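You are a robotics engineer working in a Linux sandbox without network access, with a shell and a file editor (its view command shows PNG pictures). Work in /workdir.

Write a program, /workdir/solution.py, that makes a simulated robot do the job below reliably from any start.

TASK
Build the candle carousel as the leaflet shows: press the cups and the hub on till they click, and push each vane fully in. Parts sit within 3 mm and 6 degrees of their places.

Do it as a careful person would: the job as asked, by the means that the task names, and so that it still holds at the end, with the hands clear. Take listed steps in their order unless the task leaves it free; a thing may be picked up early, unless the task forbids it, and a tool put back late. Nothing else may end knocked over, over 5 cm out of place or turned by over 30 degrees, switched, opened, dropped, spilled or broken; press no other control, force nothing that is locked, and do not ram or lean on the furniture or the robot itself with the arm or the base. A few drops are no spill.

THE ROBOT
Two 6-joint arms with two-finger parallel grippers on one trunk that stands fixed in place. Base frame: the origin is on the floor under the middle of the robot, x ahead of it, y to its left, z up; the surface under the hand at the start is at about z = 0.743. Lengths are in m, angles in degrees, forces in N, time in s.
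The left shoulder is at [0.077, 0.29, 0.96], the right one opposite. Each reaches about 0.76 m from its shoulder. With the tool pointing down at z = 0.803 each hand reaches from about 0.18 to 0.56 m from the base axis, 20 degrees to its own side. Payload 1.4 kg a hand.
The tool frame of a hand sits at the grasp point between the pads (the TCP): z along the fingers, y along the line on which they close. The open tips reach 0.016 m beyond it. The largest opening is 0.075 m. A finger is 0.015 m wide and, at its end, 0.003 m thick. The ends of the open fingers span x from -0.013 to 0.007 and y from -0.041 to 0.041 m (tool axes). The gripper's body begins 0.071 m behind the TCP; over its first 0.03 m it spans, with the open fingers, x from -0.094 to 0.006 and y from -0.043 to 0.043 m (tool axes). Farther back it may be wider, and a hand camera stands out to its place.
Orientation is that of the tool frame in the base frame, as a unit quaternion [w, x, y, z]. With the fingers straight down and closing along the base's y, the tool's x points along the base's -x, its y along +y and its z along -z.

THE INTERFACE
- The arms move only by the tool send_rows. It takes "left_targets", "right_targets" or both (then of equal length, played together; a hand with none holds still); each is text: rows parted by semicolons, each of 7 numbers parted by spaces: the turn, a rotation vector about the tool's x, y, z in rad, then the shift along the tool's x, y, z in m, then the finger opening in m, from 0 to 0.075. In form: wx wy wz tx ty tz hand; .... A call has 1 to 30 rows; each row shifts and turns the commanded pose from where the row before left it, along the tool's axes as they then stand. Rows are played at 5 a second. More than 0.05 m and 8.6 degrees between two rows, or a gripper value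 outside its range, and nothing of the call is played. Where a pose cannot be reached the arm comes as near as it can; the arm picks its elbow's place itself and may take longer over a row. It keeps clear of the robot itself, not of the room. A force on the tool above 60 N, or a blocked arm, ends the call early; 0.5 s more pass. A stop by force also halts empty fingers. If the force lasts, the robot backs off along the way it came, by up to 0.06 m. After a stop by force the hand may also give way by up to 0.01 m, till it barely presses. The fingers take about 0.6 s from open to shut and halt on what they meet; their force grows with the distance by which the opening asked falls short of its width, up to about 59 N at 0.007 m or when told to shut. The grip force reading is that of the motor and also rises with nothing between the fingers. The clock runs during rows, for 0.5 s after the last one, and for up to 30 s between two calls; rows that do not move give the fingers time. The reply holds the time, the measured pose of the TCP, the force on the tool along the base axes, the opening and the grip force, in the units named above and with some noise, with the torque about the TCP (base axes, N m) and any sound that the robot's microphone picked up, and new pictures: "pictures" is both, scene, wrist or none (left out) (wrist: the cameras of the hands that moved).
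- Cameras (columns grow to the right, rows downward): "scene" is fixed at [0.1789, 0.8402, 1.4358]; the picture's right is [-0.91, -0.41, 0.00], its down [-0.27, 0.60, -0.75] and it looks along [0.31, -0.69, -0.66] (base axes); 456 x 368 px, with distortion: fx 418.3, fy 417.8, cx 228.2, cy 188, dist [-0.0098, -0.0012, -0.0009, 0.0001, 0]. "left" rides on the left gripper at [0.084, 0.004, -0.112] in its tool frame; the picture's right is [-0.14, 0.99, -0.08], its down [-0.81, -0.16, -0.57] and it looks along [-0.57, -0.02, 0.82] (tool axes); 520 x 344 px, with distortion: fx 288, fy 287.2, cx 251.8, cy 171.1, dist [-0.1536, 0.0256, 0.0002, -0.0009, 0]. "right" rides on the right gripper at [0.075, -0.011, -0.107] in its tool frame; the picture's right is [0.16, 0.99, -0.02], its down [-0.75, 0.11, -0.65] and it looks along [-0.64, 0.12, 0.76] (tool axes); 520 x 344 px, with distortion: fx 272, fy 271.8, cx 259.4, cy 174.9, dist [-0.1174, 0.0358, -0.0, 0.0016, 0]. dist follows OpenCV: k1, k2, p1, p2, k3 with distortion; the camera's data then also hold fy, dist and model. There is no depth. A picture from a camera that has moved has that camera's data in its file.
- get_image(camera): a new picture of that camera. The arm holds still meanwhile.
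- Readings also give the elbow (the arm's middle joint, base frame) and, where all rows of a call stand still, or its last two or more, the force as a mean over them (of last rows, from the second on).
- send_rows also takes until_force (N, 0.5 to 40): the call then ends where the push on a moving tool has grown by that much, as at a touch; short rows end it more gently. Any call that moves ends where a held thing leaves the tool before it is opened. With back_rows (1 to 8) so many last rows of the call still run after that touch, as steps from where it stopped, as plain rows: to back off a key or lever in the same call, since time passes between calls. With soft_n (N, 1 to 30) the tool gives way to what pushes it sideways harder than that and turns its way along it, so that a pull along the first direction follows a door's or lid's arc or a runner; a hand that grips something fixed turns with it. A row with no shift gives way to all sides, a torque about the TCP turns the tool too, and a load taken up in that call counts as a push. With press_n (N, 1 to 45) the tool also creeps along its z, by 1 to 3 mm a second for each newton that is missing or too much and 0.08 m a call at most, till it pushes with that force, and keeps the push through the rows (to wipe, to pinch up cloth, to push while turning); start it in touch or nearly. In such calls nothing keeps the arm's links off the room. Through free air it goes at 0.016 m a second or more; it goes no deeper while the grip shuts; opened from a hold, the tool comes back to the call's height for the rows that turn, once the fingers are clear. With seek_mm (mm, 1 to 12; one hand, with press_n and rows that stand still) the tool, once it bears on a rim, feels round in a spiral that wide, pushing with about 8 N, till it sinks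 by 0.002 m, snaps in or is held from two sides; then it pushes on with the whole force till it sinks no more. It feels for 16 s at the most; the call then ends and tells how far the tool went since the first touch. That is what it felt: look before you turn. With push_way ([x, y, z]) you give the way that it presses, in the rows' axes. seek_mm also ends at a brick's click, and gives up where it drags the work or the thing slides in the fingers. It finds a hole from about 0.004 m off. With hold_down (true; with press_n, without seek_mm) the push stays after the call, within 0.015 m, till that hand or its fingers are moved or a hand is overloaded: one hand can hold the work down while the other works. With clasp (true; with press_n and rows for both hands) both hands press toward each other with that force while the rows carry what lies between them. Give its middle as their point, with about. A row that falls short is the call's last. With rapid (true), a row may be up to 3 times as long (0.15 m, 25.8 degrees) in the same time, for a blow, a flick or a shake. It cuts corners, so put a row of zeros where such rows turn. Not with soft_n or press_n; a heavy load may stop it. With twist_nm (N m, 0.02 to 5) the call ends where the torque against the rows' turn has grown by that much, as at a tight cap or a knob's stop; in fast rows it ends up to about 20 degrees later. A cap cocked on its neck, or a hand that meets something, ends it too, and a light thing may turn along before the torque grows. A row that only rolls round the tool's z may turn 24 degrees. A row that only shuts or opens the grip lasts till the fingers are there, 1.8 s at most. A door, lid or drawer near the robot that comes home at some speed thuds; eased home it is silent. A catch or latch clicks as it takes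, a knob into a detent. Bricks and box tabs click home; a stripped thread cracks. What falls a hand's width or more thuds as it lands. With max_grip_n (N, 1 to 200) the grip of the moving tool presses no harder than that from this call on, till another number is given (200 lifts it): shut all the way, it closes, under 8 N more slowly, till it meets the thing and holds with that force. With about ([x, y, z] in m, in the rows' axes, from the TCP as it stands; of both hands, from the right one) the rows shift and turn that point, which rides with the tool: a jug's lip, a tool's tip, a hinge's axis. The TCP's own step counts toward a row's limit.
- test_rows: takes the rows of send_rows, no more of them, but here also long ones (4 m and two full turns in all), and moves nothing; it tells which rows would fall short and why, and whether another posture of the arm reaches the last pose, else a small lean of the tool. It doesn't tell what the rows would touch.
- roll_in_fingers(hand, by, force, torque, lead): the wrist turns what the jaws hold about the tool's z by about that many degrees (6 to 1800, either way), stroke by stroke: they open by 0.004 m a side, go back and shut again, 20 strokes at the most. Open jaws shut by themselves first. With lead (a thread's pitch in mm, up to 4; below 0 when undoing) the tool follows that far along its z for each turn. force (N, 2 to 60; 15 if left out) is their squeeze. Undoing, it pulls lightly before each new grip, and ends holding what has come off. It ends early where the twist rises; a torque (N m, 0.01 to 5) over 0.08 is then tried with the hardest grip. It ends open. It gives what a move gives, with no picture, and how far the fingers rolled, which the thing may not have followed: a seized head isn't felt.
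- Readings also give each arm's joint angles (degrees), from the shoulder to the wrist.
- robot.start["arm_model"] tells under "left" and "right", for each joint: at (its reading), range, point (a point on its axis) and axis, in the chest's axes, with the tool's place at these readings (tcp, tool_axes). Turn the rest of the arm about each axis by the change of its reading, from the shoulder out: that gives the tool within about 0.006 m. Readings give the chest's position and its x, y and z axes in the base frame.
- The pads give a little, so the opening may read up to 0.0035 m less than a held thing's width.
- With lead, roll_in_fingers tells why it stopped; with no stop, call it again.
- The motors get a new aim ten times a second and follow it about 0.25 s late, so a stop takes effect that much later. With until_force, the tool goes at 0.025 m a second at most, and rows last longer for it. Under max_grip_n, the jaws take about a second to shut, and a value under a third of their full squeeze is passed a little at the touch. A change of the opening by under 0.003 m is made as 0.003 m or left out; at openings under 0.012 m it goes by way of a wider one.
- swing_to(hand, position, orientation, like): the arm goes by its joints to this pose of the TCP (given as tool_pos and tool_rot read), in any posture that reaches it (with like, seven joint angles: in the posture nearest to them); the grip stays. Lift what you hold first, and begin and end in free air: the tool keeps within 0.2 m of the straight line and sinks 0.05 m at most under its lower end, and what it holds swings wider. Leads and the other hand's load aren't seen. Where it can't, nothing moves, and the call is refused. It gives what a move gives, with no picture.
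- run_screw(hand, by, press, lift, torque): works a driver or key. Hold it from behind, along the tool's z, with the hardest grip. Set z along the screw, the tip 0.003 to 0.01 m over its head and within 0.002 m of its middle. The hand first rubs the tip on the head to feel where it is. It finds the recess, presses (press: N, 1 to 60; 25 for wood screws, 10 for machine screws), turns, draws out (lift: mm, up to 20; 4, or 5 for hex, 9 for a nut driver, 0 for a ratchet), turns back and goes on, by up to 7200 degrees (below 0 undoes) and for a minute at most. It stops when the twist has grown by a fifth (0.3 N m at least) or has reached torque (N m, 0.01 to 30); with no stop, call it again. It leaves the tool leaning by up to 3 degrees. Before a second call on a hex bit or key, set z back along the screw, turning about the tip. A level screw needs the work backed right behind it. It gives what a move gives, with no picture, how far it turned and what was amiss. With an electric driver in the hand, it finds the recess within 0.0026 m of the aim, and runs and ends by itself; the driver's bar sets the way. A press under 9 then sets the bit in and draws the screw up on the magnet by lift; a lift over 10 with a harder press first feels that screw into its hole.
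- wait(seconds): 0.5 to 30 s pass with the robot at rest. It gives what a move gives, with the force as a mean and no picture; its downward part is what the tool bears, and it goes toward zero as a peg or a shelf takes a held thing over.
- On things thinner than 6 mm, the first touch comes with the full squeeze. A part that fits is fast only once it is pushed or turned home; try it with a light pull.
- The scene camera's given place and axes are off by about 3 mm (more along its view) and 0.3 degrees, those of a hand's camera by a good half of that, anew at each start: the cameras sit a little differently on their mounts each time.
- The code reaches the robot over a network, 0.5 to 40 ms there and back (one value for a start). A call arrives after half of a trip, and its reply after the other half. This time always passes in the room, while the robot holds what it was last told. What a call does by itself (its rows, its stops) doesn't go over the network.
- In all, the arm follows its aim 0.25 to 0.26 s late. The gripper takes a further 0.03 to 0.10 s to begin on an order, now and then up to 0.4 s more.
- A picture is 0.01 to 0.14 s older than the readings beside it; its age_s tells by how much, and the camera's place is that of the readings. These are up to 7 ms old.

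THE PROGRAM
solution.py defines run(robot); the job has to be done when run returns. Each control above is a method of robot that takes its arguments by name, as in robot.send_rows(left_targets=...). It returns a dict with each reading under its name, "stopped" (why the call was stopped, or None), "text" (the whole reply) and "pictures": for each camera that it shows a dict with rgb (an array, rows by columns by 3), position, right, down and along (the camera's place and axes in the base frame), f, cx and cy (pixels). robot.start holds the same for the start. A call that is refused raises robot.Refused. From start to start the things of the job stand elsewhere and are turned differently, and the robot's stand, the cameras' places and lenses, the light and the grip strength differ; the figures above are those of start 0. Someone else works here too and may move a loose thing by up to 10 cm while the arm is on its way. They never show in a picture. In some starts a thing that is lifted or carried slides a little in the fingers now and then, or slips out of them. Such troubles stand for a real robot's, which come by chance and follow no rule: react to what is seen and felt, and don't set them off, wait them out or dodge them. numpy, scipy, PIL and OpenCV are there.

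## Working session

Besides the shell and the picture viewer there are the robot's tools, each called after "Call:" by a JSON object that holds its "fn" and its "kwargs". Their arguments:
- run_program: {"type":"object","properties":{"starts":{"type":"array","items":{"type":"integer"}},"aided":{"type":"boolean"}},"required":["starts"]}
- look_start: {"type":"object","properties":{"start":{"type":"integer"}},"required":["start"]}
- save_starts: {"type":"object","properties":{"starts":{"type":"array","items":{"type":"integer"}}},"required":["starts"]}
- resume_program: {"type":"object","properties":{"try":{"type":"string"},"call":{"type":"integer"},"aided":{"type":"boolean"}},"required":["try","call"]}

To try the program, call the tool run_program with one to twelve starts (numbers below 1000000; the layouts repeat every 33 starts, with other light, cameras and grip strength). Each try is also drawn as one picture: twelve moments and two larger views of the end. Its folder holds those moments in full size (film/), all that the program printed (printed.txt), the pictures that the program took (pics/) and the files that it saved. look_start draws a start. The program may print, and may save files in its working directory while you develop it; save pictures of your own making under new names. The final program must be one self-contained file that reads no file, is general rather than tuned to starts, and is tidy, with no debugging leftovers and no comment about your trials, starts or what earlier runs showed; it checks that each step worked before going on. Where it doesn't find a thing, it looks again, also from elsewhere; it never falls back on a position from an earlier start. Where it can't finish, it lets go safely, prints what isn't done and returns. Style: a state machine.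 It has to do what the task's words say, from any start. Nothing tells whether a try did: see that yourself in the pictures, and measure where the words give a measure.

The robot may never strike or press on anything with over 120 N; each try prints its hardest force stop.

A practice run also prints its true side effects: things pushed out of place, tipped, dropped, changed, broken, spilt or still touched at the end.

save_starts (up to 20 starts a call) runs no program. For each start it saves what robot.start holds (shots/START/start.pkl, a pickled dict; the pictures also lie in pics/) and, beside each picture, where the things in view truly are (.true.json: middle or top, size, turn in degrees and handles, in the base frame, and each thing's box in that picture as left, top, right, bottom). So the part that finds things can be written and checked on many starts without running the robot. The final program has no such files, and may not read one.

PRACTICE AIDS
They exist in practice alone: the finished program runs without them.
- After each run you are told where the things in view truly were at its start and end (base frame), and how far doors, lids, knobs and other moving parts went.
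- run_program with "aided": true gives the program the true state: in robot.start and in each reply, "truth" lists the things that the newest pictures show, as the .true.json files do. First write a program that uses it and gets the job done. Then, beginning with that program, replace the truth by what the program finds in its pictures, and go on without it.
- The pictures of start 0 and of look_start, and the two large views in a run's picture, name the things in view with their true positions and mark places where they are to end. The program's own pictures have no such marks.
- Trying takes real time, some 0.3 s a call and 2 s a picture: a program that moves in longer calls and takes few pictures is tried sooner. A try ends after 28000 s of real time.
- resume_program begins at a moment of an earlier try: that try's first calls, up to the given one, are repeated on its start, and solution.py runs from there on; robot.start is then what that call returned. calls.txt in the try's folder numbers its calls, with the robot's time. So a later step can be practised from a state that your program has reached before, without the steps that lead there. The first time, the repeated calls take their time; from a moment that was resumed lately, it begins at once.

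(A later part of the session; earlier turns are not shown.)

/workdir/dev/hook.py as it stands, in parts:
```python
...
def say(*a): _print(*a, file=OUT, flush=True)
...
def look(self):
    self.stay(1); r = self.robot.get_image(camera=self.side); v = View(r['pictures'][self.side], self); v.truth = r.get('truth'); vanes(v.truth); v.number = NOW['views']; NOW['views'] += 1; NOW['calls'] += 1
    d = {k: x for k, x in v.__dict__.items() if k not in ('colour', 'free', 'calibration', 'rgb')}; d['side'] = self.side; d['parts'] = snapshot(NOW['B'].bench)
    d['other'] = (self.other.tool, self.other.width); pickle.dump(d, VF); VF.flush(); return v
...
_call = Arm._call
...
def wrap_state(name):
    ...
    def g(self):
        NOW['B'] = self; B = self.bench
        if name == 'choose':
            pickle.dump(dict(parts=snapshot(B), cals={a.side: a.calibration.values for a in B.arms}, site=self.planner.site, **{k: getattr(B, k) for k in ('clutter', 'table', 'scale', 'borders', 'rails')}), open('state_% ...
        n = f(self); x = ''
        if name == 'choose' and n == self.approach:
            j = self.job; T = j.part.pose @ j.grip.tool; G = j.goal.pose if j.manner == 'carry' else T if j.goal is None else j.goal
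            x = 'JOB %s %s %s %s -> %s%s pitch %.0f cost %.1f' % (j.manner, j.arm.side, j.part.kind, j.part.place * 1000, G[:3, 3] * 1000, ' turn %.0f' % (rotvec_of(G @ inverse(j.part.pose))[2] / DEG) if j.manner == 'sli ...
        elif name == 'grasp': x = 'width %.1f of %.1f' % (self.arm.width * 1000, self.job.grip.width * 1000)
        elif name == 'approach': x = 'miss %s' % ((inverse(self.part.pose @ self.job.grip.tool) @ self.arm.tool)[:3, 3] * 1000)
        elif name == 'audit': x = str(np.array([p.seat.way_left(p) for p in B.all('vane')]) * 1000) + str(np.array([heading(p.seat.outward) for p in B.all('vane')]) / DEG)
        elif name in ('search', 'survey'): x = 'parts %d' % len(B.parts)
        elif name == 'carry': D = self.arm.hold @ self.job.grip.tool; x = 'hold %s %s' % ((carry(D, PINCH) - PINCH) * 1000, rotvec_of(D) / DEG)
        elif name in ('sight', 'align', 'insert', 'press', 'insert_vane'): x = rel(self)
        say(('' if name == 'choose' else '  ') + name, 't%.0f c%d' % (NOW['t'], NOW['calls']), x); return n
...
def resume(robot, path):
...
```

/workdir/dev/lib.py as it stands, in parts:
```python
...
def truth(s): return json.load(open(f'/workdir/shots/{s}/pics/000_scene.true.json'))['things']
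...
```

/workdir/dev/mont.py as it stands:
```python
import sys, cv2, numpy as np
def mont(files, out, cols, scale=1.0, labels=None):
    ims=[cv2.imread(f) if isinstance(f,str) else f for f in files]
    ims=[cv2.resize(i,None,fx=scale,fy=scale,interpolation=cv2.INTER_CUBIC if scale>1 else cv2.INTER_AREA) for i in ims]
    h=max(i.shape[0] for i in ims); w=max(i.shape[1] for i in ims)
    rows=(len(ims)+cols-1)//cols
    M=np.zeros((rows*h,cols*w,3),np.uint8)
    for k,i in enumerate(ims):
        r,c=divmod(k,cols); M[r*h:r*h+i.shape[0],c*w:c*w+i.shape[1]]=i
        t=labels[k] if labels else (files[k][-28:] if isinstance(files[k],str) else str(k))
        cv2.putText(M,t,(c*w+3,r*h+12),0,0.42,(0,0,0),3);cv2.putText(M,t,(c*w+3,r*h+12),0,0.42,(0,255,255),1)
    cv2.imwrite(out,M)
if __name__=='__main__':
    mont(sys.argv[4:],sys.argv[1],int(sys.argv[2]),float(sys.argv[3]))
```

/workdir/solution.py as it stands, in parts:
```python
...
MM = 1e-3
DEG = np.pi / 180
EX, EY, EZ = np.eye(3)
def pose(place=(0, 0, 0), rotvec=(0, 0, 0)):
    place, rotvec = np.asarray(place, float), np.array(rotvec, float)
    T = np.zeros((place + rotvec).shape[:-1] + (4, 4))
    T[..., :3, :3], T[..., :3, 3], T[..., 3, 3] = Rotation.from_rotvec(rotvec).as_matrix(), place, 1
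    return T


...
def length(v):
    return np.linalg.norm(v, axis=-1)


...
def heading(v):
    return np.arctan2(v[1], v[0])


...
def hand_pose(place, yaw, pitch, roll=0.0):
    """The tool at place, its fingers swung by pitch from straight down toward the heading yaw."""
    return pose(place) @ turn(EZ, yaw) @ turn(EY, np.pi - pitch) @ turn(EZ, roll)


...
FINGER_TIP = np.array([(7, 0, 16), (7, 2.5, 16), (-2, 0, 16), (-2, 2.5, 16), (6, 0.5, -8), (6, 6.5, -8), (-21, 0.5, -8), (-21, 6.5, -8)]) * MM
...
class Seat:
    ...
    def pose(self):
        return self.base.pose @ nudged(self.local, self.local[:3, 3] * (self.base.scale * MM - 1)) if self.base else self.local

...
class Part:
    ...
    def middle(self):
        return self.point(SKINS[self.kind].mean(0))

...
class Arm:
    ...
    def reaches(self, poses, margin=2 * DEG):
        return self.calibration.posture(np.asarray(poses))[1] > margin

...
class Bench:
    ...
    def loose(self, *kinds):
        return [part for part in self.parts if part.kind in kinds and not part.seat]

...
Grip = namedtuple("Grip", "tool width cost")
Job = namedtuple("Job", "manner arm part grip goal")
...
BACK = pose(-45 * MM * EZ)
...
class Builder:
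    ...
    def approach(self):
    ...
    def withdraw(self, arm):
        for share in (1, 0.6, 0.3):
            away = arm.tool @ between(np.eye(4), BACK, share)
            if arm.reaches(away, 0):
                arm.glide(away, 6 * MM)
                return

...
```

```bash
cd /workdir && cat dev/lib.py dev/show.py dev/zoom.py dev/ed.py; ls runs/036_start68 | head -30; grep -n "vane" runs/036_start68/dev.txt | head -70 | cut -c1-220
```

```text
import glob, pickle, sys, time, json
for f in sorted(glob.glob('/workdir/src/*.py')): exec(compile(open(f).read(), f, 'exec'))
from mont import mont
np.set_printoptions(precision=2, suppress=True, linewidth=200)
class FakeArm: pass
def read_tool(r, side):
    q = r[side + '_tool_rot']; return pose(r[side + '_tool_pos'], Rotation.from_quat(q[1:] + q[:1]).as_rotvec())
def old_views(run, cals, tags=('cal',)):
    V = []; prev = {s: np.zeros(6) for s in SIDES}
    for tag, side, cp, cR, r in pickle.load(open(f'/workdir/runs/{run}/log.pkl', 'rb')):
        if side is None or side + '_tool_pos' not in r: continue
        a = FakeArm(); a.read_tool = read_tool(r, side); a.angles = posture_for(side, a.read_tool)[0]; a.play = np.clip((a.angles - prev[side]) / 0.005, -1, 1); prev[side] = a.angles
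        if tag in tags and r['pictures']:
            a.width = r[side + '_gripper_width']; a.calibration = cals[side]
            v = View(r['pictures'][side], a); v.truth = r.get('truth'); v.side = side; V.append(v)
    return V
def truth(s): return json.load(open(f'/workdir/shots/{s}/pics/000_scene.true.json'))['things']
def plane_image(v, origin, right, up, x0, x1, y0, y1, res, grid=None):
    X, Y = np.meshgrid(np.arange(x0, x1, res), np.arange(y1, y0, -res))
    uv = v.project(origin + X[..., None] * right + Y[..., None] * up).astype(np.float32)
    im = cv2.remap(v.rgb, uv, None, cv2.INTER_CUBIC)[..., ::-1].copy()
    if grid:
        for x in np.arange(np.ceil(x0 / grid), x1 / grid):
            for y in np.arange(np.ceil(y0 / grid), y1 / grid):
                cv2.circle(im, (int(round((x * grid - x0) / res)), int(round((y1 - y * grid) / res))), 2 if x == 0 or y == 0 else 1, (255, 255, 0) if (x % 2 == 0 and y % 2 == 0) else (255, 0, 0), -1)
    return im
def overlay(v, parts, others=(), crop=None, zoom=3, size=None):
    im = cv2.resize(v.rgb[..., ::-1], None, fx=zoom, fy=zoom, interpolation=cv2.INTER_CUBIC); allp = []
    for p in parts:
        px = outline_of(p, v, [*parts, *others])[1]; allp.append(px)
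        for q in (px + 0.5) * zoom - 0.5: cv2.circle(im, tuple(np.round(q * 16).astype(int)), 14, (255, 255, 0), -1, cv2.LINE_AA, 4)
    if crop and len(allp[0]):
        a = np.maximum(allp[0].min(0) - crop, 0).astype(int) * zoom; b = (allp[0].max(0) + crop).astype(int) * zoom; im = im[a[1]:b[1], a[0]:b[0]]
    if size: s = min(size[0] / im.shape[1], size[1] / im.shape[0]); im = cv2.resize(im, None, fx=s, fy=s, interpolation=cv2.INTER_AREA if s < 1 else cv2.INTER_CUBIC)
    return im[::-1, ::-1].copy()
def load_cals(s):
    cal = pickle.load(open('/workdir/tmp/cal2.pkl', 'rb')); cals = {k: Calibration(k) for k in SIDES}
    for k in SIDES: cals[k].adopt(cal[s][k])
    return cals
def load(run):
    D = pickle.load(open(f'/workdir/runs/{run}/dev.pkl', 'rb')); cals = {k: Calibration(k) for k in SIDES}
    for k in SIDES: cals[k].adopt(D['cals'][k])
    class Lazy(dict):
        def __len__(s): return len(D['views'])
        def __missing__(s, i):
            v = View.__new__(View); v.__dict__.update(D['views'][i]); v.calibration = cals[v.side]
            v.colour = np.sqrt(cv2.GaussianBlur(v.rgb.astype(np.float32) ** 2, (0, 0), 0.7)); v.locate(); v.free = v._beside_hand(); s[i] = v; return v
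    D['calibrations'] = cals
    return Lazy(), D
class FakeRobot:
    class Refused(Exception): pass
    def __init__(self, s):
        self.start = pickle.load(open(f'/workdir/shots/{s}/start.pkl', 'rb')); self.T = {k: read_tool(self.start, k) for k in SIDES}; self.w = {k: .075 for k in SIDES}; self.rows = 0
    def reply(self):
        r = dict(self.start)
        for k, T in self.T.items():
            x, y, z, w = Rotation.from_matrix(T[:3, :3]).as_quat(); r[k + '_tool_pos'] = list(T[:3, 3]); r[k + '_tool_rot'] = [w, x, y, z]; r[k + '_gripper_width'] = self.w[k]
        return r
    def swing_to(self, **k): return self.reply()
    def send_rows(self, **a):
        for k in SIDES:
            for row in a.get(k + '_targets', '').split(';'):
                if row: v = np.array(row.split(), float); self.T[k] = self.T[k] @ pose(v[3:6], v[:3]); self.w[k] = v[6]; self.rows += 1
        return self.reply()
def fake_bench(s):
    S = pickle.load(open(f'/workdir/tmp/scene{s}.pkl', 'rb')); B = Bench(FakeRobot(s))
    for A in B.arms: A.calibration.adopt(S['cals'][A.side])
    B.parts = [Part(*p) for p in S['parts']]; B.foot = B.parts[0]; B.unseen_height = 0; B.table = B.parts[0].place[2]; B.scale = B.parts[0].scale
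    for A in B.arms: B.rest(A)
    return B
def scene(run):
    s = int(run.split('start')[1]); V, D = load(run); S = pickle.load(open(f'/workdir/tmp/scene{s}.pkl', 'rb'))
    for k in SIDES: D['calibrations'][k].adopt(S['cals'][k])
    return [V[i] for i in range(min(len(V), 28))], [Part(*p) for p in S['parts']], S
class Run:
    """Views of a run made with dev/hook.py: R[i] is a View with .parts as believed before it was taken."""
    def __init__(s, run):
        s.dir = f'/workdir/runs/{run}'; s.meta = []; f = open(s.dir + '/views.pkl', 'rb')
        while True:
            try: s.meta.append(pickle.load(f))
            except EOFError: break
        s.files = sorted(glob.glob(s.dir + '/pics/*.png'), key=lambda p: int(p.split('/')[-1].split('_')[0]))
        st = sorted(glob.glob(s.dir + '/state_*.pkl'), key=lambda p: int(p.split('_')[-1][:-4])); s.S = pickle.load(open(st[0], 'rb')) if st else None
        s.cals = {k: Calibration(k) for k in SIDES}
        if st:
            for k in SIDES: s.cals[k].adopt(s.S['cals'][k])
        s.cache = {}
    def __len__(s): return len(s.meta)
    def __getitem__(s, i):
        if isinstance(i, slice): return [s[k] for k in range(*i.indices(len(s)))]
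        if i not in s.cache:
            v = View.__new__(View); v.__dict__.update(s.meta[i]); v.calibration = s.cals[v.side]
            v.rgb = cv2.imdecode(v.png, 1) if hasattr(v, 'png') else cv2.imread(s.files[i + len(s.files) - len(s.meta)])[..., ::-1].copy()
            v.colour = np.sqrt(cv2.GaussianBlur(v.rgb.astype(np.float32) ** 2, (0, 0), 0.7))
            if i < 28: v.locate()
            v.free = v._beside_hand(); s.cache[i] = v
        return s.cache[i]
    def parts(s, i): return parts_of(s.meta[i]['parts'])
def parts_of(snap):
    P = [Part(*p[:3]) for p in snap]
    for p, q in zip(P, snap):
        if q[3]: p.seat = P[q[3][0]].seats[q[3][1]]; p.seat.part = p
    return P
from lib import *
# show.py RUN out cols zoom [o] i j k ...   (o: overlay the parts as believed at the next view)
R=Run(sys.argv[1]); a=sys.argv[5:]; o=a[0]=='o'; ids=[int(x) for x in a[o:]]; z=float(sys.argv[4])
ims=[cv2.resize(overlay(R[i],R.parts(min(i+1,len(R)-1)),zoom=2),None,fx=z/2,fy=z/2,interpolation=cv2.INTER_AREA) if o else cv2.resize(R[i].rgb[::-1,::-1,::-1].copy(),None,fx=z,fy=z,interpolation=cv2.INTER_CUBIC) for i in ids]
mont(ims,sys.argv[2],int(sys.argv[3]),1,['%d %s'%(i,R[i].side) for i in ids])
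from lib import *
# zoom.py RUN out x y z half cols i j k ...: crops about a point (mm), with overlay of the parts as believed after the view pair
R=Run(sys.argv[1]); P=np.array(sys.argv[3:6],float)*MM; half=float(sys.argv[6]); ids=sys.argv[8:]; ims=[]
for a in ids:
    i,_,k=a.partition(':'); i=int(i); v=R[i]; c=v.project(P); h=half*MM/length(v.eye-P)*v.focal[0]; z=190/h
    im=cv2.warpAffine(v.rgb[...,::-1],np.array([[z,0,190-z*c[0]],[0,z,190-z*c[1]]]),(380,380),flags=cv2.INTER_CUBIC)
    parts=parts_of(v.after) if k=='a' else R.parts(int(k)) if k else []
    for p in parts:
        for q in (outline_of(p,v,parts,2)[1]-c)*z+190: cv2.circle(im,tuple(np.round(q*16).astype(int)),14,(255,255,0),-1,cv2.LINE_AA,4)
    ims.append(im[::-1,::-1].copy())
mont(ims,sys.argv[2],int(sys.argv[7]),1,ids)
def sub(f,a,b):
    f='/workdir/src/'+[n for n in __import__('os').listdir('/workdir/src') if n.startswith(f+'_')][0]
    s=open(f).read(); assert s.count(a)==1,(f,a,s.count(a)); open(f,'w').write(s.replace(a,b))
def cut(f,a,b,new):
    """replace from the start of a up to (not including) b; b=None: to the end"""
    f='/workdir/src/'+[n for n in __import__('os').listdir('/workdir/src') if n.startswith(f+'_')][0]
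    s=open(f).read(); assert s.count(a)==1,(f,a,s.count(a)); i=s.index(a); j=len(s) if b is None else s.index(b,i+1); open(f,'w').write(s[:i]+new+s[j:])
calls.txt
dev.txt
film
film.png
pics
printed.txt
solution.py
state_1053.pkl
state_1085.pkl
state_1149.pkl
state_1179.pkl
state_119.pkl
state_1196.pkl
state_1214.pkl
state_1235.pkl
state_1254.pkl
state_1369.pkl
state_1383.pkl
state_142.pkl
state_1490.pkl
state_1509.pkl
state_1622.pkl
state_1636.pkl
state_1659.pkl
state_1684.pkl
state_210.pkl
state_282.pkl
state_360.pkl
state_430.pkl
state_482.pkl
537:choose t1100 c928 JOB carry left vane [537.5 282.7 750.7] -> [447.4 -84.4 957.2] pitch 10 cost 1.8
538:      fit confirm [200] vane 0.79 [-0.9 -0.4 -0.1] [ 0.   0.  -0.2]
539:      fit confirm [200, 201] vane 0.77 [ 0.8 -1.9 -2.2] [ 0.   0.  -0.3]
540:      fit confirm [200, 201, 202] vane 0.77 [-0.3  0.6  0.3] [0.  0.  0.1]
542:## Setback in 'grasp': the fingers did not close on the vane as they should
544:      fit find_standing [204, 203] vane 0.33 [0.3 2.1 1.8] [0.  0.  0.3]
545:      fit find_standing [204, 203] vane 0.33 [-0.   0.1  0.3] [ 0.   0.  -0.1]
546:      fit find_standing [204, 203] vane 0.34 [-0.2 -0.2  2.3] [0.  0.  0.6]
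547:      fit find_standing [204, 203] vane 0.34 [-0.1 -0.   0.4] [ 0.  0. -0.]
548:      fit find_standing [205, 204, 203] vane 0.24 [-1.3 -1.1  1.2] [ 0.   0.  -3.7]
549:      fit find_standing [205, 204, 203] vane 0.24 [ 0.2 -0.6 -0.2] [0. 0. 0.]
550:      fit find_standing [204, 203] vane 0.33 [ 2.7  1.8 -1.3] [0.  0.  0.3]
551:      fit find_standing [204, 203] vane 0.29 [-0.3  0.3 -2. ] [0.  0.  0.2]
552:      fit find_standing [205, 203, 204] vane 0.35 [ 4.  -1.  -2.9] [ 0.   0.  -3.6]
553:      fit find_standing [205, 203, 204] vane 0.36 [ 0.8 -0.4 -0.9] [ 0.   0.  -0.4]
554:      fit find_standing [204, 203, 207, 208, 206] vane 0.30 [ 4.7 -1.6 -2.1] [0.  0.  0.3]
555:      fit find_standing [204, 203, 207, 208, 206] vane 0.25 [ 0.6 -0.2 -1. ] [0.  0.  0.3]
556:      fit find_standing [207, 208, 206, 203, 204, 205] vane 0.15 [ 7.2  0.8 -1.9] [0.  0.  4.7]
557:      fit find_standing [207, 208, 206, 203, 204, 205] vane 0.15 [ 0.2  0.3 -0.2] [0. 0. 0.]
558:      fit find_standing [208, 205, 207, 204] vane 0.28 [ 1.7 -1.8  0.3] [0.  0.  0.2]
559:      fit find_standing [208, 205, 207, 204] vane 0.28 [ 0.7 -0.4 -0.2] [ 0.   0.  -0.2]
560:      fit find_standing [205, 204, 203, 206, 208, 207] vane 0.21 [ 1.8  2.8 -1.3] [0. 0. 4.]
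561:      fit find_standing [205, 204, 203, 206, 208, 207] vane 0.22 [-1.4 -1.5 -0.1] [ 0.   0.  -1.7]
562:      fit find_standing [206, 208, 207, 203, 205, 204] vane 0.25 [-0.2 -2.8  1.5] [0.  0.  1.3]
563:      fit find_standing [206, 208, 207, 203, 205, 204] vane 0.26 [-0.5 -0.3  0.4] [0.  0.  0.3]
565:      fit find_standing [212, 216, 213, 210, 214, 219, 220] vane 0.53 [ 1.6 -2.3 -0. ] [ 0.   0.  -0.6]
566:      fit find_standing [212, 216, 213, 210, 214, 219, 220] vane 0.53 [ 0.1 -0.4  0. ] [ 0.   0.  -0.1]
567:      fit find_standing [216, 219, 220, 212, 221, 213, 218] vane 0.42 [ 2.8 -2.8 -0.9] [0.  0.  0.5]
568:      fit find_standing [216, 219, 220, 212, 221, 213, 218] vane 0.42 [ 0.3 -0.2 -0.3] [ 0.  0. -0.]
569:      fit find_standing [216, 219, 217, 220, 212, 213, 221] vane 0.38 [ 1.6 -2.3 -0.5] [0.  0.  0.1]
570:      fit find_standing [216, 219, 217, 220, 212, 213, 221] vane 0.38 [ 0.3 -0.1 -0.2] [0.  0.  0.1]
571:      fit find_standing [223, 229, 224, 228, 231, 233, 210] vane 0.31 [ 1.7 -2.1  0.9] [ 0.   0.  -3.1]
572:      fit find_standing [223, 229, 224, 228, 231, 233, 210] vane 0.31 [-0.1  0.   0.2] [ 0.   0.  -0.1]
573:      fit find_standing [216, 219, 217, 213, 212, 221, 218] vane 0.35 [ 1.6 -1.2 -0.6] [0. 0. 0.]
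574:      fit find_standing [216, 219, 217, 213, 212, 221, 218] vane 0.35 [ 0.2 -0.1 -0.2] [0. 0. 0.]
576:choose t1274 c1053 JOB carry left vane [475.5 265.2 750.4] -> [447.4 -84.4 957.2] pitch 0 cost 1.8
577:      fit confirm [236] vane 0.79 [-0.7  0.5  0.2] [ 0.  0. -0.]
578:      fit confirm [236, 237] vane 0.79 [-0.2 -0.3 -1.1] [0. 0. 0.]
579:      fit confirm [236, 237, 238] vane 0.78 [-0.1 -0.2 -0.1] [ 0.   0.  -0.1]
581:## Setback in 'grasp': the fingers did not close on the vane as they should
583:      fit likeness [240] vane 0.05 [-0.9  0.2 -0.3] [0.1 0.1 0.3]
584:      fit find_standing [239, 241] vane 0.39 [ 3.  -2.6 -0.6] [0.  0.  0.8]
585:      fit find_standing [239, 241] vane 0.40 [ 0.5 -0.2 -0.1] [0.  0.  0.3]
586:      fit find_standing [241, 239, 240] vane 0.39 [-0.7  0.5  1.3] [0.  0.  0.5]
587:      fit find_standing [241, 239, 240] vane 0.39 [-0.4 -0.   0.5] [0.  0.  0.1]
588:      fit find_standing [240, 239, 241] vane 0.35 [ 1.7 -1.4 -1.5] [0.  0.  0.4]
589:      fit find_standing [240, 239, 241] vane 0.35 [ 0.1 -0.1 -0.2] [ 0.  0. -0.]
590:      fit find_standing [241, 240, 239] vane 0.46 [ 1.  -5.6 -0.4] [0.  0.  1.6]
591:      fit find_standing [241, 240, 239] vane 0.49 [ 0.5 -2.4 -0.2] [ 0.   0.  -0.1]
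592:      fit find_standing [240, 239] vane 0.25 [ 3.3  0.3 -2. ] [0.  0.  2.6]
593:      fit find_standing [240, 239] vane 0.25 [ 0.1 -0.3 -0.4] [ 0.  0. -0.]
595:choose t1326 c1085 JOB carry left vane [443.3 383.2 749.7] -> [447.4 -84.4 957.2] pitch 20 cost 1.3
596:      fit confirm [242] vane 0.77 [-0.9  0.1  0.5] [0.  0.  0.1]
597:      fit confirm [242, 243] vane 0.80 [-0.5 -0.2 -1. ] [ 0.   0.  -0.2]
598:      fit confirm [242, 243, 244] vane 0.78 [-0.2  0.1 -0. ] [ 0.  0. -0.]
602:      fit check_hold [245] vane 0.56 [-1.2 -1.1 -1. ] [-0.7 -0.4  0.1]
603:      fit check_hold [245] vane 0.56 [-1.2 -1.3 -1.1] [-0.9 -0.4  0.1]
604:      fit check_hold [245] vane 0.46 [-3.6 -0.3 22.4] [2.8 4.3 2.1]
605:      fit check_hold [245] vane 0.06 [ 1.6 -6.   8.1] [ 7.4  2.2 -0.1]
607:      fit check_hold [246, 247] vane 0.62 [-0.4  1.5  1.7] [ 0.1 -0.9  0.9]
608:      fit check_hold [246, 247] vane 0.62 [-0.4  1.6  1.8] [ 0.1 -0.9  0.9]
609:      fit check_hold [246, 247] vane 0.37 [-4.3 12.5 15.2] [-1.1 -0.6  1.6]
610:      fit check_hold [246, 247] vane 0.13 [ 6.7 15.6 26.7] [-3.2 -7.1  1.6]
614:      fit measure [248, 249] hub 0.92 [-0.4  0.2 -0.2] [-0.   0.  -0.1] vane 0.60 [ 1.2 -0.1  1.2] [ 0.8 -0.4  0.3]
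616:      fit measure [250, 251] hub 0.92 [ 0.6 -0.1  0.2] [-0.  -0.   0.1] vane 0.63 [-0.3 -0.3 -0.6] [ 0.   0.2 -0.2]
618:      fit measure [252, 253] hub 0.90 [ 0.1  0.  -0.2] [-0.  -0.  -0.2] vane 0.62 [ 0.  -0.1  0.5] [-0.1 -0.2 -0. ]
620:      fit measure [254, 255] hub 0.89 [0.2 0.  0. ] [-0.   0.  -0.1] vane 0.62 [-0.2 -0.1 -0.1] [-0.1  0.  -0. ]
623:      true vanes  -175:12.8
624:      true vanes  -175:12.8
625:      fit measure [256, 257] hub 0.86 [ 0.1  0.  -0.1] [-0.   0.   0.3] vane 0.61 [-0.4 -0.3  0.3] [-0.1 -0.1 -0.6]
```

```bash
cd /workdir && sed -n 535,543p runs/036_start68/dev.txt | cut -c1-220; sed -n 925,950p runs/036_start68/calls.txt | cut -c1-250; cd dev && OMP_NUM_THREADS=1 python show.py 036_start68 /workdir/tmp/a.png 3 1.2 200 201 202 203 204 205 236 238 239
```

```text
## A hub is fitted.
  inspect t1100 c928 
choose t1100 c928 JOB carry left vane [537.5 282.7 750.7] -> [447.4 -84.4 957.2] pitch 10 cost 1.8
      fit confirm [200] vane 0.79 [-0.9 -0.4 -0.1] [ 0.   0.  -0.2]
      fit confirm [200, 201] vane 0.77 [ 0.8 -1.9 -2.2] [ 0.   0.  -0.3]
      fit confirm [200, 201, 202] vane 0.77 [-0.3  0.6  0.3] [0.  0.  0.1]
  approach t1123 c943 miss [ 0.1 -0.7  0.3]
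## Setback in 'grasp': the fingers did not close on the vane as they should
  recover t1130 c948 
925 1099.7 s send_rows
926 1099.7 s get_image
927 1100.4 s send_rows
928 1100.4 s get_image
929 1105.5 s send_rows
930 1109.1 s send_rows
931 1109.8 s send_rows
932 1109.8 s get_image
933 1116.2 s send_rows
934 1117.0 s send_rows
935 1117.0 s get_image
936 1118.5 s send_rows
937 1119.2 s send_rows
938 1119.2 s get_image
939 1120.3 s send_rows
940 1121.0 s send_rows
941 1121.7 s send_rows
942 1122.4 s send_rows
943 1123.2 s send_rows
944 1124.7 s send_rows
945 1125.4 s swing_to
946 1126.1 s swing_to
947 1127.6 s send_rows
948 1130.0 s send_rows
949 1130.7 s send_rows
950 1131.4 s send_rows
```

View /workdir/tmp/a.png

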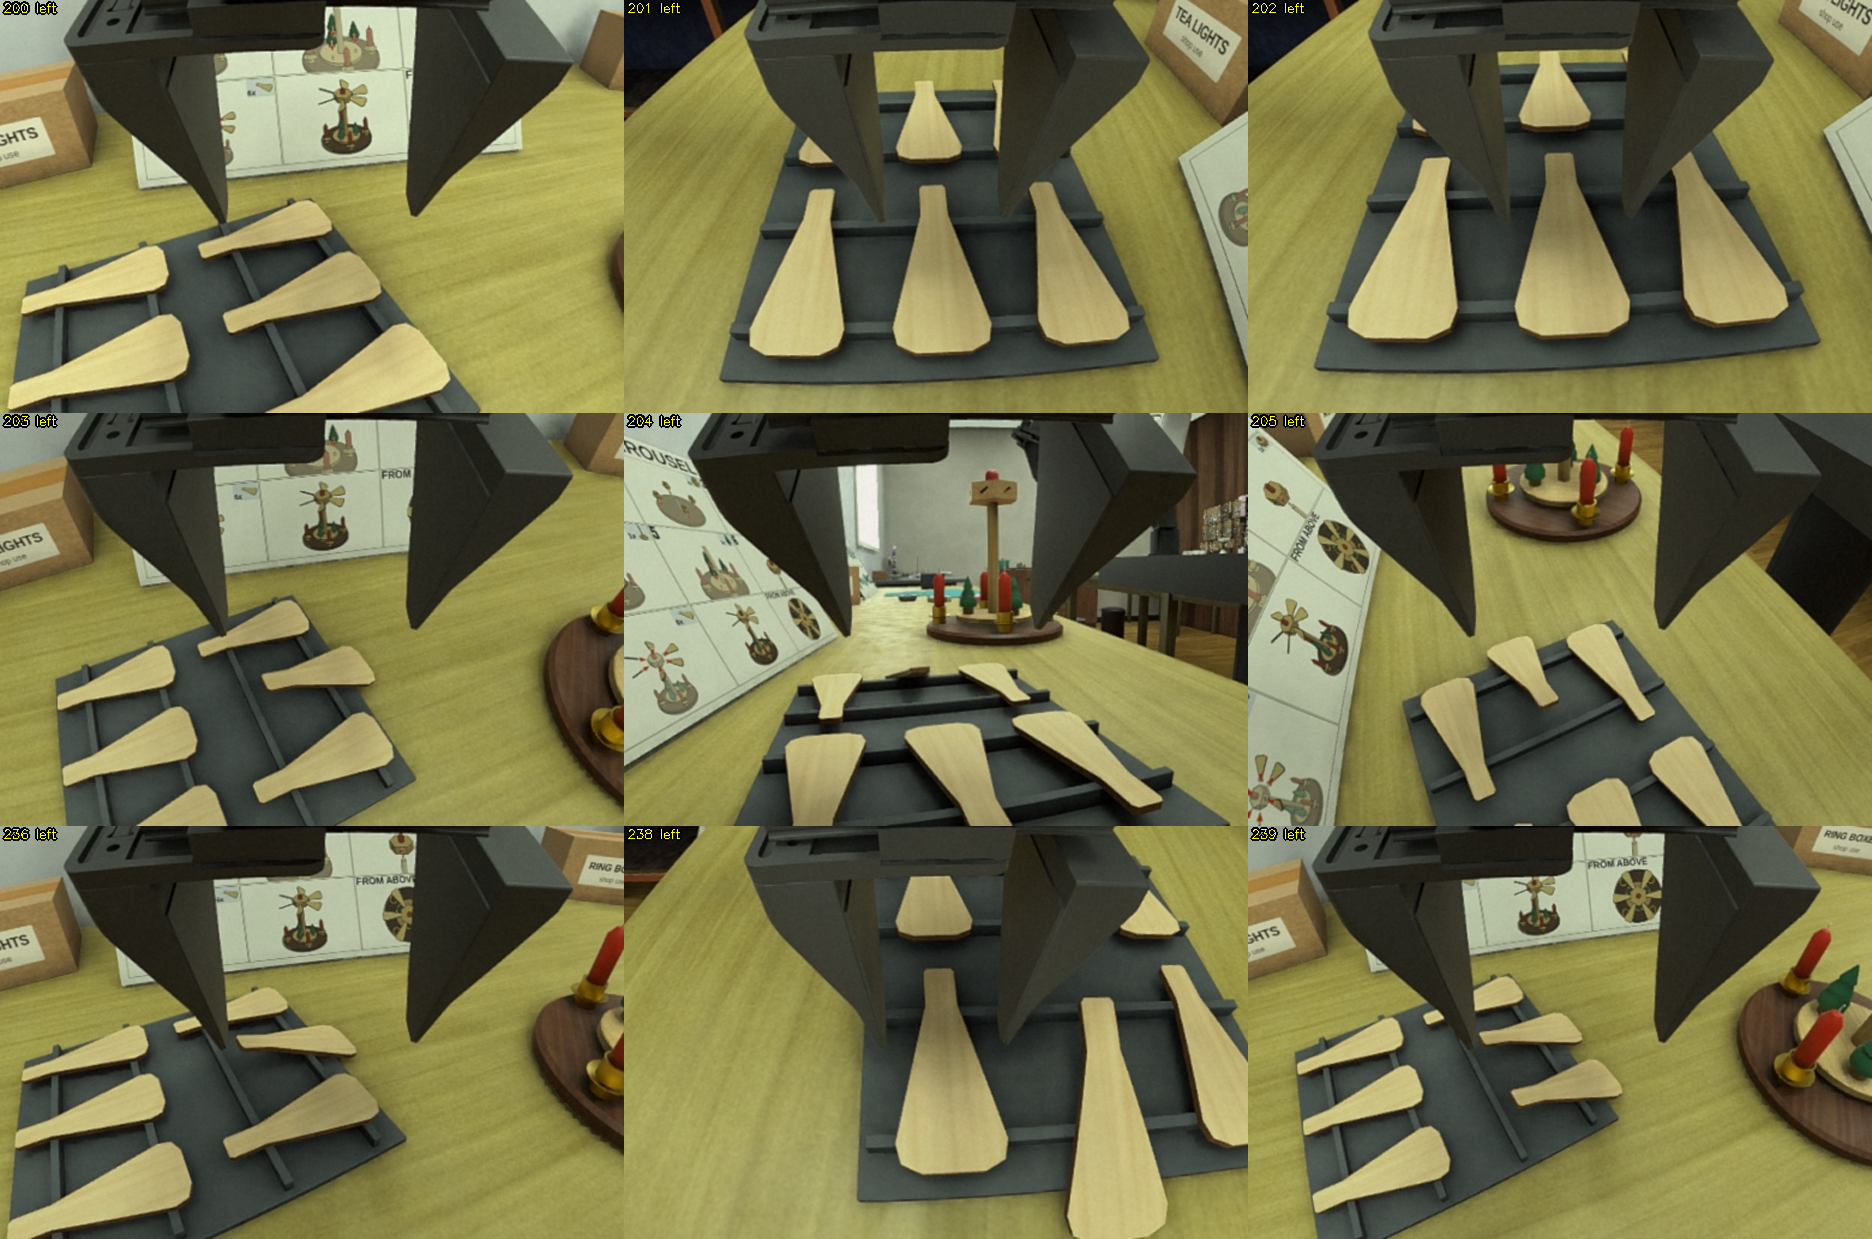

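```bash
cd /workdir && for s in 68 71 80 86 91 98; do echo == $s; awk '/JOB .* vane/{f=1} f' runs/036_start$s/dev.txt | grep -E "JOB|grasp|  carry|  insert_vane|##" | sed -E 's/ t[0-9]+ c[0-9]+//; s/\[[0-9. -]+\] -> \[[0-9. -]+\]//; s/Setback in//; s/the fingers did not close on the vane as they should/NOCLOSE/; s/ +/ /g' | tr '\n' '|' | sed 's/choose JOB/\n/g' | cut -c1-260 | head -12; echo; done
```

```text
== 68

 carry left vane pitch 10 cost 1.8|## 'grasp': NOCLOSE|
 carry left vane pitch 0 cost 1.8|## 'grasp': NOCLOSE|
 carry left vane pitch 20 cost 1.3| grasp width 27.2 of 29.0| carry hold [ 0.8 0.5 -0.3] [ 0.3 0.8 -0.3]| insert_vane rel [ 4. 0.3 -0.4] [ 0.2 -0.2 0.1]|## A vane is fitted.|
 carry left vane pitch 30 cost 1.7|## 'grasp': NOCLOSE|
 rake left vane pitch 25 cost 0.5|## 'approach': a vane is not where it was|
 rake left vane pitch 25 cost 0.4|
 rake left vane pitch 20 cost 0.5|
 carry left vane pitch 30 cost 2.7|## 'approach': a vane is not where it was|
 carry left vane pitch 30 cost 3.5|## 'grasp': NOCLOSE|## 'choose': no way to fit a vane|## 'choose': no way to fit a vane|
 rake left vane pitch 45 cost 2.5|
 carry left vane pitch 30 cost 3.9|## 'approach': a vane is not where it was|## 'choose': no way to fit a vane|

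== 71

 carry left vane pitch 20 cost 0.9|## 'grasp': NOCLOSE|
 carry left vane pitch 20 cost 2.3|## 'grasp': NOCLOSE|
 rake left vane pitch 25 cost 0.5|
 carry left vane pitch 20 cost 1.2|## 'grasp': NOCLOSE|
 carry left vane pitch 30 cost 1.3|## 'grasp': NOCLOSE|
 carry left vane pitch 30 cost 1.0|## 'grasp': stopped in row 2 (left hand): the held thing left the tool; the commanded pose is now the measured one|
 carry left vane pitch 30 cost 1.9|## 'grasp': NOCLOSE|
 rake left vane pitch 40 cost 0.7|
 carry left vane pitch 30 cost 2.4|## 'grasp': NOCLOSE|
 carry left vane pitch 10 cost 1.9|## 'approach': a vane is not where it was|
 carry left vane pitch 30 cost 2.2|## 'grasp': NOCLOSE|

== 80

 carry left vane pitch 10 cost 0.7| grasp width 28.1 of 30.2| carry hold [-0.9 1.2 0.2] [-0.5 -0.6 -0.1]| insert_vane rel [ 2.2 0.2 -0.1] [ 0. 0.1 -0.3]|## A vane is fitted.|
 rake left vane pitch 25 cost 0.4|
 slide right hub turn 45 pitch 30 cost 0.0| grasp width 21.4 of 22.1|
 carry left vane pitch 10 cost 1.0| grasp width 27.4 of 30.2| carry hold [ 0.7 0.5 -1.4] [ 0.2 -0.9 -0.6]| insert_vane rel [ 3.9 0.5 -0.4] [ 0.3 0.8 -0. ]|## The vane did not go home; trying again.| insert_vane rel [21.3 -0.3 -2. ] [-0.1 -0.4 -0.1]|## The vane
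 rake left vane pitch 40 cost 0.7|## 'review': a vane is not where it was|
 slide right hub turn 45 pitch 29 cost 0.3| grasp width 21.1 of 22.1|
 carry left vane pitch 20 cost 0.8| grasp width 28.6 of 30.2| carry hold [ 1.4 0.4 -4. ] [ 0.1 1.5 -0.6]| insert_vane rel [ 2.4 -0.9 0.4] [ 0.1 -0.1 0.2]|## A vane is fitted.|
 slide right hub turn 60 pitch 29 cost 0.0| grasp width 21.1 of 22.1|
 rake left vane pitch 20 cost 0.3|
 carry left vane pitch 20 cost 1.0| grasp width 28.3 of 30.2| carry hold [ 1.5 0.9 -2.1] [ 0.2 1.6 -0. ]| insert_vane rel [ 2.1 -0.6 0.3] [ 0.2 -0.2 0.2]|## A vane is fitted.|
 slide right hub turn 60 pitch 29 cost 0.0| grasp width 21.1 of 22.1|

== 86

 carry left vane pitch nan cost 1.2| grasp width 27.0 of 30.3| carry hold [-0.3 0.5 -0.5] [ 0.2 -1. 0.1]| insert_vane rel [ 1.7 -0.7 0.2] [0.3 0.3 0.1]|## A vane is fitted.|
 rake left vane pitch 40 cost 0.7|
 rake left vane pitch 40 cost 2.3|
 rake left vane pitch 45 cost 0.8|
 carry left vane pitch 30 cost 1.2|## 'grasp': NOCLOSE|
 carry left vane pitch 30 cost 1.3|## 'grasp': NOCLOSE|
 slide right hub turn 30 pitch 21 cost 0.2| grasp width 21.0 of 22.2|
 carry left vane pitch 10 cost 1.7| grasp width 27.8 of 30.3| carry hold [-0.7 0.5 0.4] [ 0.9 -0.7 -0.3]| insert_vane rel [ 1.8 -0.1 0. ] [-0.2 -0. 0.2]|## A vane is fitted.|
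 slide right hub turn 75 pitch 29 cost 0.0| grasp width 21.1 of 22.2|
 carry left vane pitch 0 cost 1.5| grasp width 27.4 of 30.3| carry hold [-1. 0.8 -0.6] [-0.2 -1.2 -0.1]| insert_vane rel [ 1.7 -0.2 0.2] [-0.5 -0.3 0.2]|## A vane is fitted.|
 slide right hub turn 30 pitch 29 cost 0.0| grasp width 21.0 of 22.2|

== 91

 carry left vane pitch 0 cost 1.7| grasp width 25.4 of 27.9| carry hold [-0.2 1.2 0.9] [-0.2 -0.3 -0.1]| insert_vane rel [ 3.1 -0.1 -0.2] [ 0. -0.1 0.1]|## A vane is fitted.|
 rake left vane pitch 35 cost 0.6|
 rake left vane pitch 40 cost 2.3|
 rake left vane pitch 45 cost 0.8|
 carry left vane pitch 20 cost 1.3| grasp width 26.5 of 27.9| carry hold [ 1. 0.4 -1.9] [ 0.3 1.8 -0.8]| insert_vane rel [ 1.3 -0.4 0.6] [ 0.3 0.2 -0.1]|## A vane is fitted.|
 rake left vane pitch 35 cost 0.6|
 rake left vane pitch 45 cost 0.8|## 'choose': no way to fit a vane|## 'choose': no way to fit a vane|## 'choose': no way to fit a vane|## 'choose': no way to fit a vane|## 'choose': no way to fit a vane|## 'choose': no way to fit a vane|## 'choose': no way to

== 98

 carry left vane pitch nan cost 1.5| grasp width 26.7 of 29.7| carry hold [-0.4 1. -0.3] [ 0.3 -0.5 -0.9]| insert_vane rel [ 2.9 -0.8 0.6] [ 0.3 -0.1 0.3]|## A vane is fitted.|
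 rake left vane pitch 40 cost 0.7|
 rake left vane pitch 55 cost 2.5|
 rake left vane pitch 45 cost 0.8|## 'approach': a vane is not where it was|
 rake left vane pitch 45 cost 0.8|
 rake left vane pitch 45 cost 1.1|
 carry left vane pitch 20 cost 0.9| grasp width 28.1 of 29.7| carry hold [ 1.8 0.8 -3. ] [0.6 2. 0.1]| insert_vane rel [ 2. -0.9 1.3] [-0.2 0. -0.1]|## A vane is fitted.|
 rake left vane pitch 30 cost 0.5|
 slide right hub turn 75 pitch 29 cost 0.0| grasp width 20.8 of 21.8|
 carry left vane pitch 10 cost 1.0| grasp width 27.5 of 29.7| carry hold [ 0.1 1.1 -0.4] [ 0.6 1. -0.3]| insert_vane rel [22.1 -0.3 -2.8] [-0. -0.1 0.4]|## The vane did not go home; trying again.| insert_vane rel [21.9 -1.3 -2. ] [ 0. -0.6 0.1]|## The vane did
 slide right hub turn 45 pitch 29 cost 0.0| grasp width 20.5 of 21.8|
```

```bash
cd /workdir && sed -n 1,60p src/b_view.py
```

```text
# ---------------------------------------------------------------------------
# Pictures, and the calibration of the arms from them.
# ---------------------------------------------------------------------------

FINGER_TIP = np.array([(7, 0, 16), (7, 2.5, 16), (-2, 0, 16), (-2, 2.5, 16), (6, 0.5, -8), (6, 6.5, -8), (-21, 0.5, -8), (-21, 6.5, -8)]) * MM
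FINGER_ROOT = np.array([(6, 0.5, -8), (6, 6.5, -8), (-21, 0.5, -8), (-50, 2, -45), (-94, 3, -66), (3, 2, -70),
                        (3, 26.5, -70), (3, 24.5, -56), (-94, 26, -70)]) * MM
PALM = np.array(list(itertools.product((-94, 6), (-44, 44), (-67, -140)))) * MM


class View:
    """A picture from a hand's camera, with the true poses of camera and tool."""

    def __init__(self, picture, arm):
        self.rgb = np.ascontiguousarray(picture["rgb"], np.uint8)
        self.focal = np.array([picture["f"], picture.get("fy", picture["f"])], float)
        self.centre = np.array([picture["cx"], picture["cy"]], float)
        self.dist = np.array(picture.get("dist", np.zeros(5)), float)
        axes = Rotation.from_matrix(np.transpose([picture["right"], picture["down"], picture["along"]]))
        self.read_camera = pose(picture["position"], axes.as_rotvec())
        self.read_tool, self.angles, self.play = arm.read_tool, arm.angles, arm.play
        self.width, self.calibration = arm.width, arm.calibration
        self.colour = np.sqrt(cv2.GaussianBlur(self.rgb.astype(np.float32) ** 2, (0, 0), 0.7))
        self.locate()
        self.free = self._beside_hand()

    def locate(self):
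        correction = self.calibration.correction(self.angles, self.play)
        self.tool = correction @ self.read_tool
        self.camera = correction @ self.read_camera @ self.calibration.mount()

    @property
    def eye(self):
        return self.camera[:3, 3]

    def _beside_hand(self):
        """For each pixel, how many pixels away the hand itself or the picture's border is."""
        mask = np.zeros(self.rgb.shape[:2], np.uint8)
        mask[1:-1, 1:-1] = 1
        solids = [(piece + EY * self.width / 2) * (1, way, 1) for piece in (FINGER_TIP, FINGER_ROOT) for way in (1, -1)]
        for corners in solids + [PALM]:
            points = (corners[:, None] + corners[None]).reshape(-1, 3) / 2
            cv2.fillConvexPoly(mask, cv2.convexHull(np.round(self.project(carry(self.tool, points))).astype(np.int32)), 0)
        return cv2.distanceTransform(mask, cv2.DIST_L2, 3)

    def project(self, points):
        local = (np.asarray(points) - self.eye) @ self.camera[:3, :3]
        flat = local[..., :2] / np.maximum(local[..., 2:], MM)
        r2 = np.minimum((flat * flat).sum(-1, keepdims=True), 3.0)
        k1, k2, p1, p2, _ = self.dist
        near = np.clip(flat, -2, 2)
        skew = 2 * near[..., :1] * near[..., 1:] * (p1, p2) + (r2 + 2 * near * near) * (p2, p1)
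        return (flat * (1 + k1 * r2 + k2 * r2 * r2) + skew) * self.focal + self.centre

    def flatten(self, pixels):
        """Pixels as points of an ideal picture, one unit ahead of the camera."""
        K = np.array([[self.focal[0], 0, self.centre[0]], [0, self.focal[1], self.centre[1]], [0, 0, 1]])
        pixels = np.array(pixels, float).reshape(-1, 1, 2)
```

```bash
cd /workdir && for s in 68 71 80 86 91 98; do grep -m1 "JOB .* vane" runs/036_start$s/dev.txt; done; sed -n 1,120p src/a_kin.py
```

```text
choose t1100 c928 JOB carry left vane [537.5 282.7 750.7] -> [447.4 -84.4 957.2] pitch 10 cost 1.8
choose t1308 c1024 JOB carry left vane [569.1 389.  757. ] -> [442.4  35.  953.6] pitch 20 cost 0.9
choose t1455 c1127 JOB carry left vane [517.7 255.  767.3] -> [417.3 -80.8 980.8] pitch 10 cost 0.7
choose t1093 c904 JOB carry left vane [552.3 181.2 753.3] -> [ 404.3 -134.2  966.4] pitch nan cost 1.2
choose t1119 c924 JOB carry left vane [571.5 219.4 757.9] -> [426.6 -82.5 956.2] pitch 0 cost 1.7
choose t1074 c888 JOB carry left vane [559.4 181.7 764.8] -> [ 433.3 -112.4  973.2] pitch nan cost 1.5
"""Build the candle carousel in the leaflet's order: cups, candles, spindle, firs, hub, vanes."""
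import copy
import itertools
from collections import namedtuple

import cv2
import numpy as np
from scipy import ndimage, signal, sparse
from scipy.sparse.csgraph import connected_components
from scipy.spatial import ConvexHull, cKDTree
from scipy.spatial.transform import Rotation

# ---------------------------------------------------------------------------
# Poses are 4 x 4 matrices; lengths are in metres, angles in radians.
# ---------------------------------------------------------------------------

MM = 1e-3
DEG = np.pi / 180
EX, EY, EZ = np.eye(3)


def pose(place=(0, 0, 0), rotvec=(0, 0, 0)):
    place, rotvec = np.asarray(place, float), np.array(rotvec, float)
    T = np.zeros((place + rotvec).shape[:-1] + (4, 4))
    T[..., :3, :3], T[..., :3, 3], T[..., 3, 3] = Rotation.from_rotvec(rotvec).as_matrix(), place, 1
    return T


def turn(axis, angle):
    return pose(rotvec=np.multiply.outer(angle, axis))


def combinations(*values):
    return np.array(list(itertools.product(*values))).T


def inverse(T):
    return np.linalg.inv(T)


def carry(T, points):
    return np.asarray(points, float) @ T[:3, :3].T + T[:3, 3]


def rotvec_of(T):
    return Rotation.from_matrix(T[:3, :3]).as_rotvec()


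def nudged(T, shift=(0, 0, 0), rotvec=(0, 0, 0)):
    """T shifted, and turned about its own origin, both in the axes of its parent frame."""
    out = pose(T[:3, 3] + shift, rotvec)
    out[:3, :3] = out[:3, :3] @ T[:3, :3]
    return out


def between(A, B, share):
    return nudged(A, share * (B[:3, 3] - A[:3, 3]), share * rotvec_of(B @ inverse(A)))


def length(v):
    return np.linalg.norm(v, axis=-1)


def unit(v):
    return v / np.maximum(length(v), 1e-12)[..., None]


def heading(v):
    return np.arctan2(v[1], v[0])


def wrap(angle, period=2 * np.pi):
    return (angle + period / 2) % period - period / 2


def tilt_of(T):
    return np.arccos(np.clip(T[2, 2], -1, 1))


def ring(angles, radius=1.0, height=0.0):
    angles = np.asarray(angles, float)
    return np.stack([radius * np.cos(angles), radius * np.sin(angles), height + 0 * angles], -1)


def hand_pose(place, yaw, pitch, roll=0.0):
    """The tool at place, its fingers swung by pitch from straight down toward the heading yaw."""
    return pose(place) @ turn(EZ, yaw) @ turn(EY, np.pi - pitch) @ turn(EZ, roll)


# ---------------------------------------------------------------------------
# Kinematics. Both arms are alike; a posture is six angles, counted from the
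# one with the upper arm upright and all the rest pointing ahead.
# ---------------------------------------------------------------------------

SIDES = {"left": 1.0, "right": -1.0}
JOINT_AXES = (2, 1, 1, 1, 2, 0)
LINKS = np.array([(0.02, 0, 0), (0, 0, 0.264), (0.245, 0, 0.06), (0.074, 0, 0), (0.0353, 0, 0), (0.131, 0, -0.044)])
JOINT_LOW = np.array([-100, -60, -88, -88, -88, -118]) * DEG
JOINT_HIGH = np.array([100, 118, 80, 88, 88, 118]) * DEG
FLANGE = turn(EY, np.pi / 2)
LINK_MASSES = (0.0, 1.47, 0.98, 0.47, 0.4, 0.7)
MASS_CENTRES = np.array([(0, 0, 0), (0, 0, 0.132), (0.122, 0, 0.03), (0.052, 0, 0.05), (0.035, 0, 0), (0.04, 0, -0.004)])


def shoulder(side):
    return np.array([0.06, 0.3 * SIDES[side], 0.96])


def link_frames(side, angles):
    """The frames of the six links and of the tool, for one posture or a stack of them."""
    angles = np.asarray(angles, float)
    frames = np.zeros(angles.shape[:-1] + (7, 4, 4))
    T, offset = np.eye(4), shoulder(side)
    for j, axis in enumerate(JOINT_AXES):
        u, v = (axis + 1) % 3, (axis + 2) % 3
        step = np.zeros(angles.shape[:-1] + (4, 4))
        step[..., axis, axis] = step[..., 3, 3] = 1
        step[..., u, u] = step[..., v, v] = np.cos(angles[..., j])
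        step[..., v, u] = np.sin(angles[..., j])
        step[..., u, v] = -step[..., v, u]
```

```bash
cd /workdir && sed -i 's/np.arccos(-T\[2, 2\])/np.arccos(np.clip(-T[2, 2], -1, 1))/' dev/hook.py && cat > dev/xlib.py <<'E'

def true_vane(v, vane):
    T = v.truth.get('things') if isinstance(v.truth, dict) else v.truth
    T = [t for t in T or [] if 'vane' in t['name']]
    if not T: return None
    t = min(T, key=lambda t: length(np.array(t['centre']) - vane.middle()))
    return {k: (np.array(x) * 1000 if k in ('centre', 'size') else x) for k, x in t.items() if k not in ('box', 'name', 'handles')}
def vgrip(vane, x, lean, below=6, roll=0, twist=0):
    half = np.interp(x, (22, 86, 96, 100), (8, 22, 19, 11))
    return Grip(pose((x * vane.scale * MM, 0, 0), EX * roll * DEG) @ hand_pose((0, 0, -below * MM), np.pi + twist * DEG, lean * DEG) @ pose(-FINGER_TIP[0]), 2 * half * vane.scale * MM, 0)
def go_to(b, vane, grip):
    A = b.bench.arms[0]; b.job = Job('carry', A, vane, grip, None); b.arm, b.part, b.origin, b.seat = A, vane, vane.pose, None
    b.approach(); return A
def shut(A, opening, n=4, **k):
    A.opening = opening
    r = A._call('send_rows', **{A.side + '_targets': '; '.join(['0 0 0 0 0 0 %.4f' % opening] * n)}, **k)
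    if r['stopped']: A.aim = None
    return r
def report(A, vane, tag, r=None):
    v = A.look(); say(tag, 'view', v.number, 't%.1f width %.1f' % (NOW['t'], A.width * 1000), r and r[A.side + '_grasp_force'], true_vane(v, vane)); return v
def reachable(b, x, leans, skip=(), **k):
    A = b.bench.arms[0]
    for lean in leans:
        for vane in b.bench.loose('vane'):
            g = vgrip(vane, x, lean, **k)
            if vane not in skip and A.reaches(vane.pose @ g.tool) and A.reaches(vane.pose @ g.tool @ BACK): return vane, g, lean
E
cat > dev/x1.py <<'E'

def run(robot):
    b = resume(robot, '036_start71/state_1024.pkl'); B = b.bench; used = []
    say([(v.place * 1000, heading(v.pose[:3, 0]) / DEG) for v in B.loose('vane')])
    for mode in ('steps', 5, 15, 200):
        f = reachable(b, 53, (20, 10, 30, 0), used)
        if not f: break
        vane, g, lean = f; say('MODE', mode, 'lean', lean, vane.place * 1000); A = go_to(b, vane, g); report(A, vane, 'open')
        if mode == 'steps':
            for w in (33, 29, 26, 23, 20, 0):
                report(A, vane, 'ask %d' % w, shut(A, w * MM))
        else:
            report(A, vane, 'shut', shut(A, 0, 8, max_grip_n=mode)); report(A, vane, 'later', shut(A, 0, 30)); report(A, vane, 'later', shut(A, 0, 30))
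        if A.width < 24 * MM: used.append(vane)
        shut(A, 0.05); b.withdraw(A); report(A, vane, 'after')
E
cat src/*.py dev/hook.py dev/xlib.py dev/x1.py > solution.py
```

```text
(no output)
```

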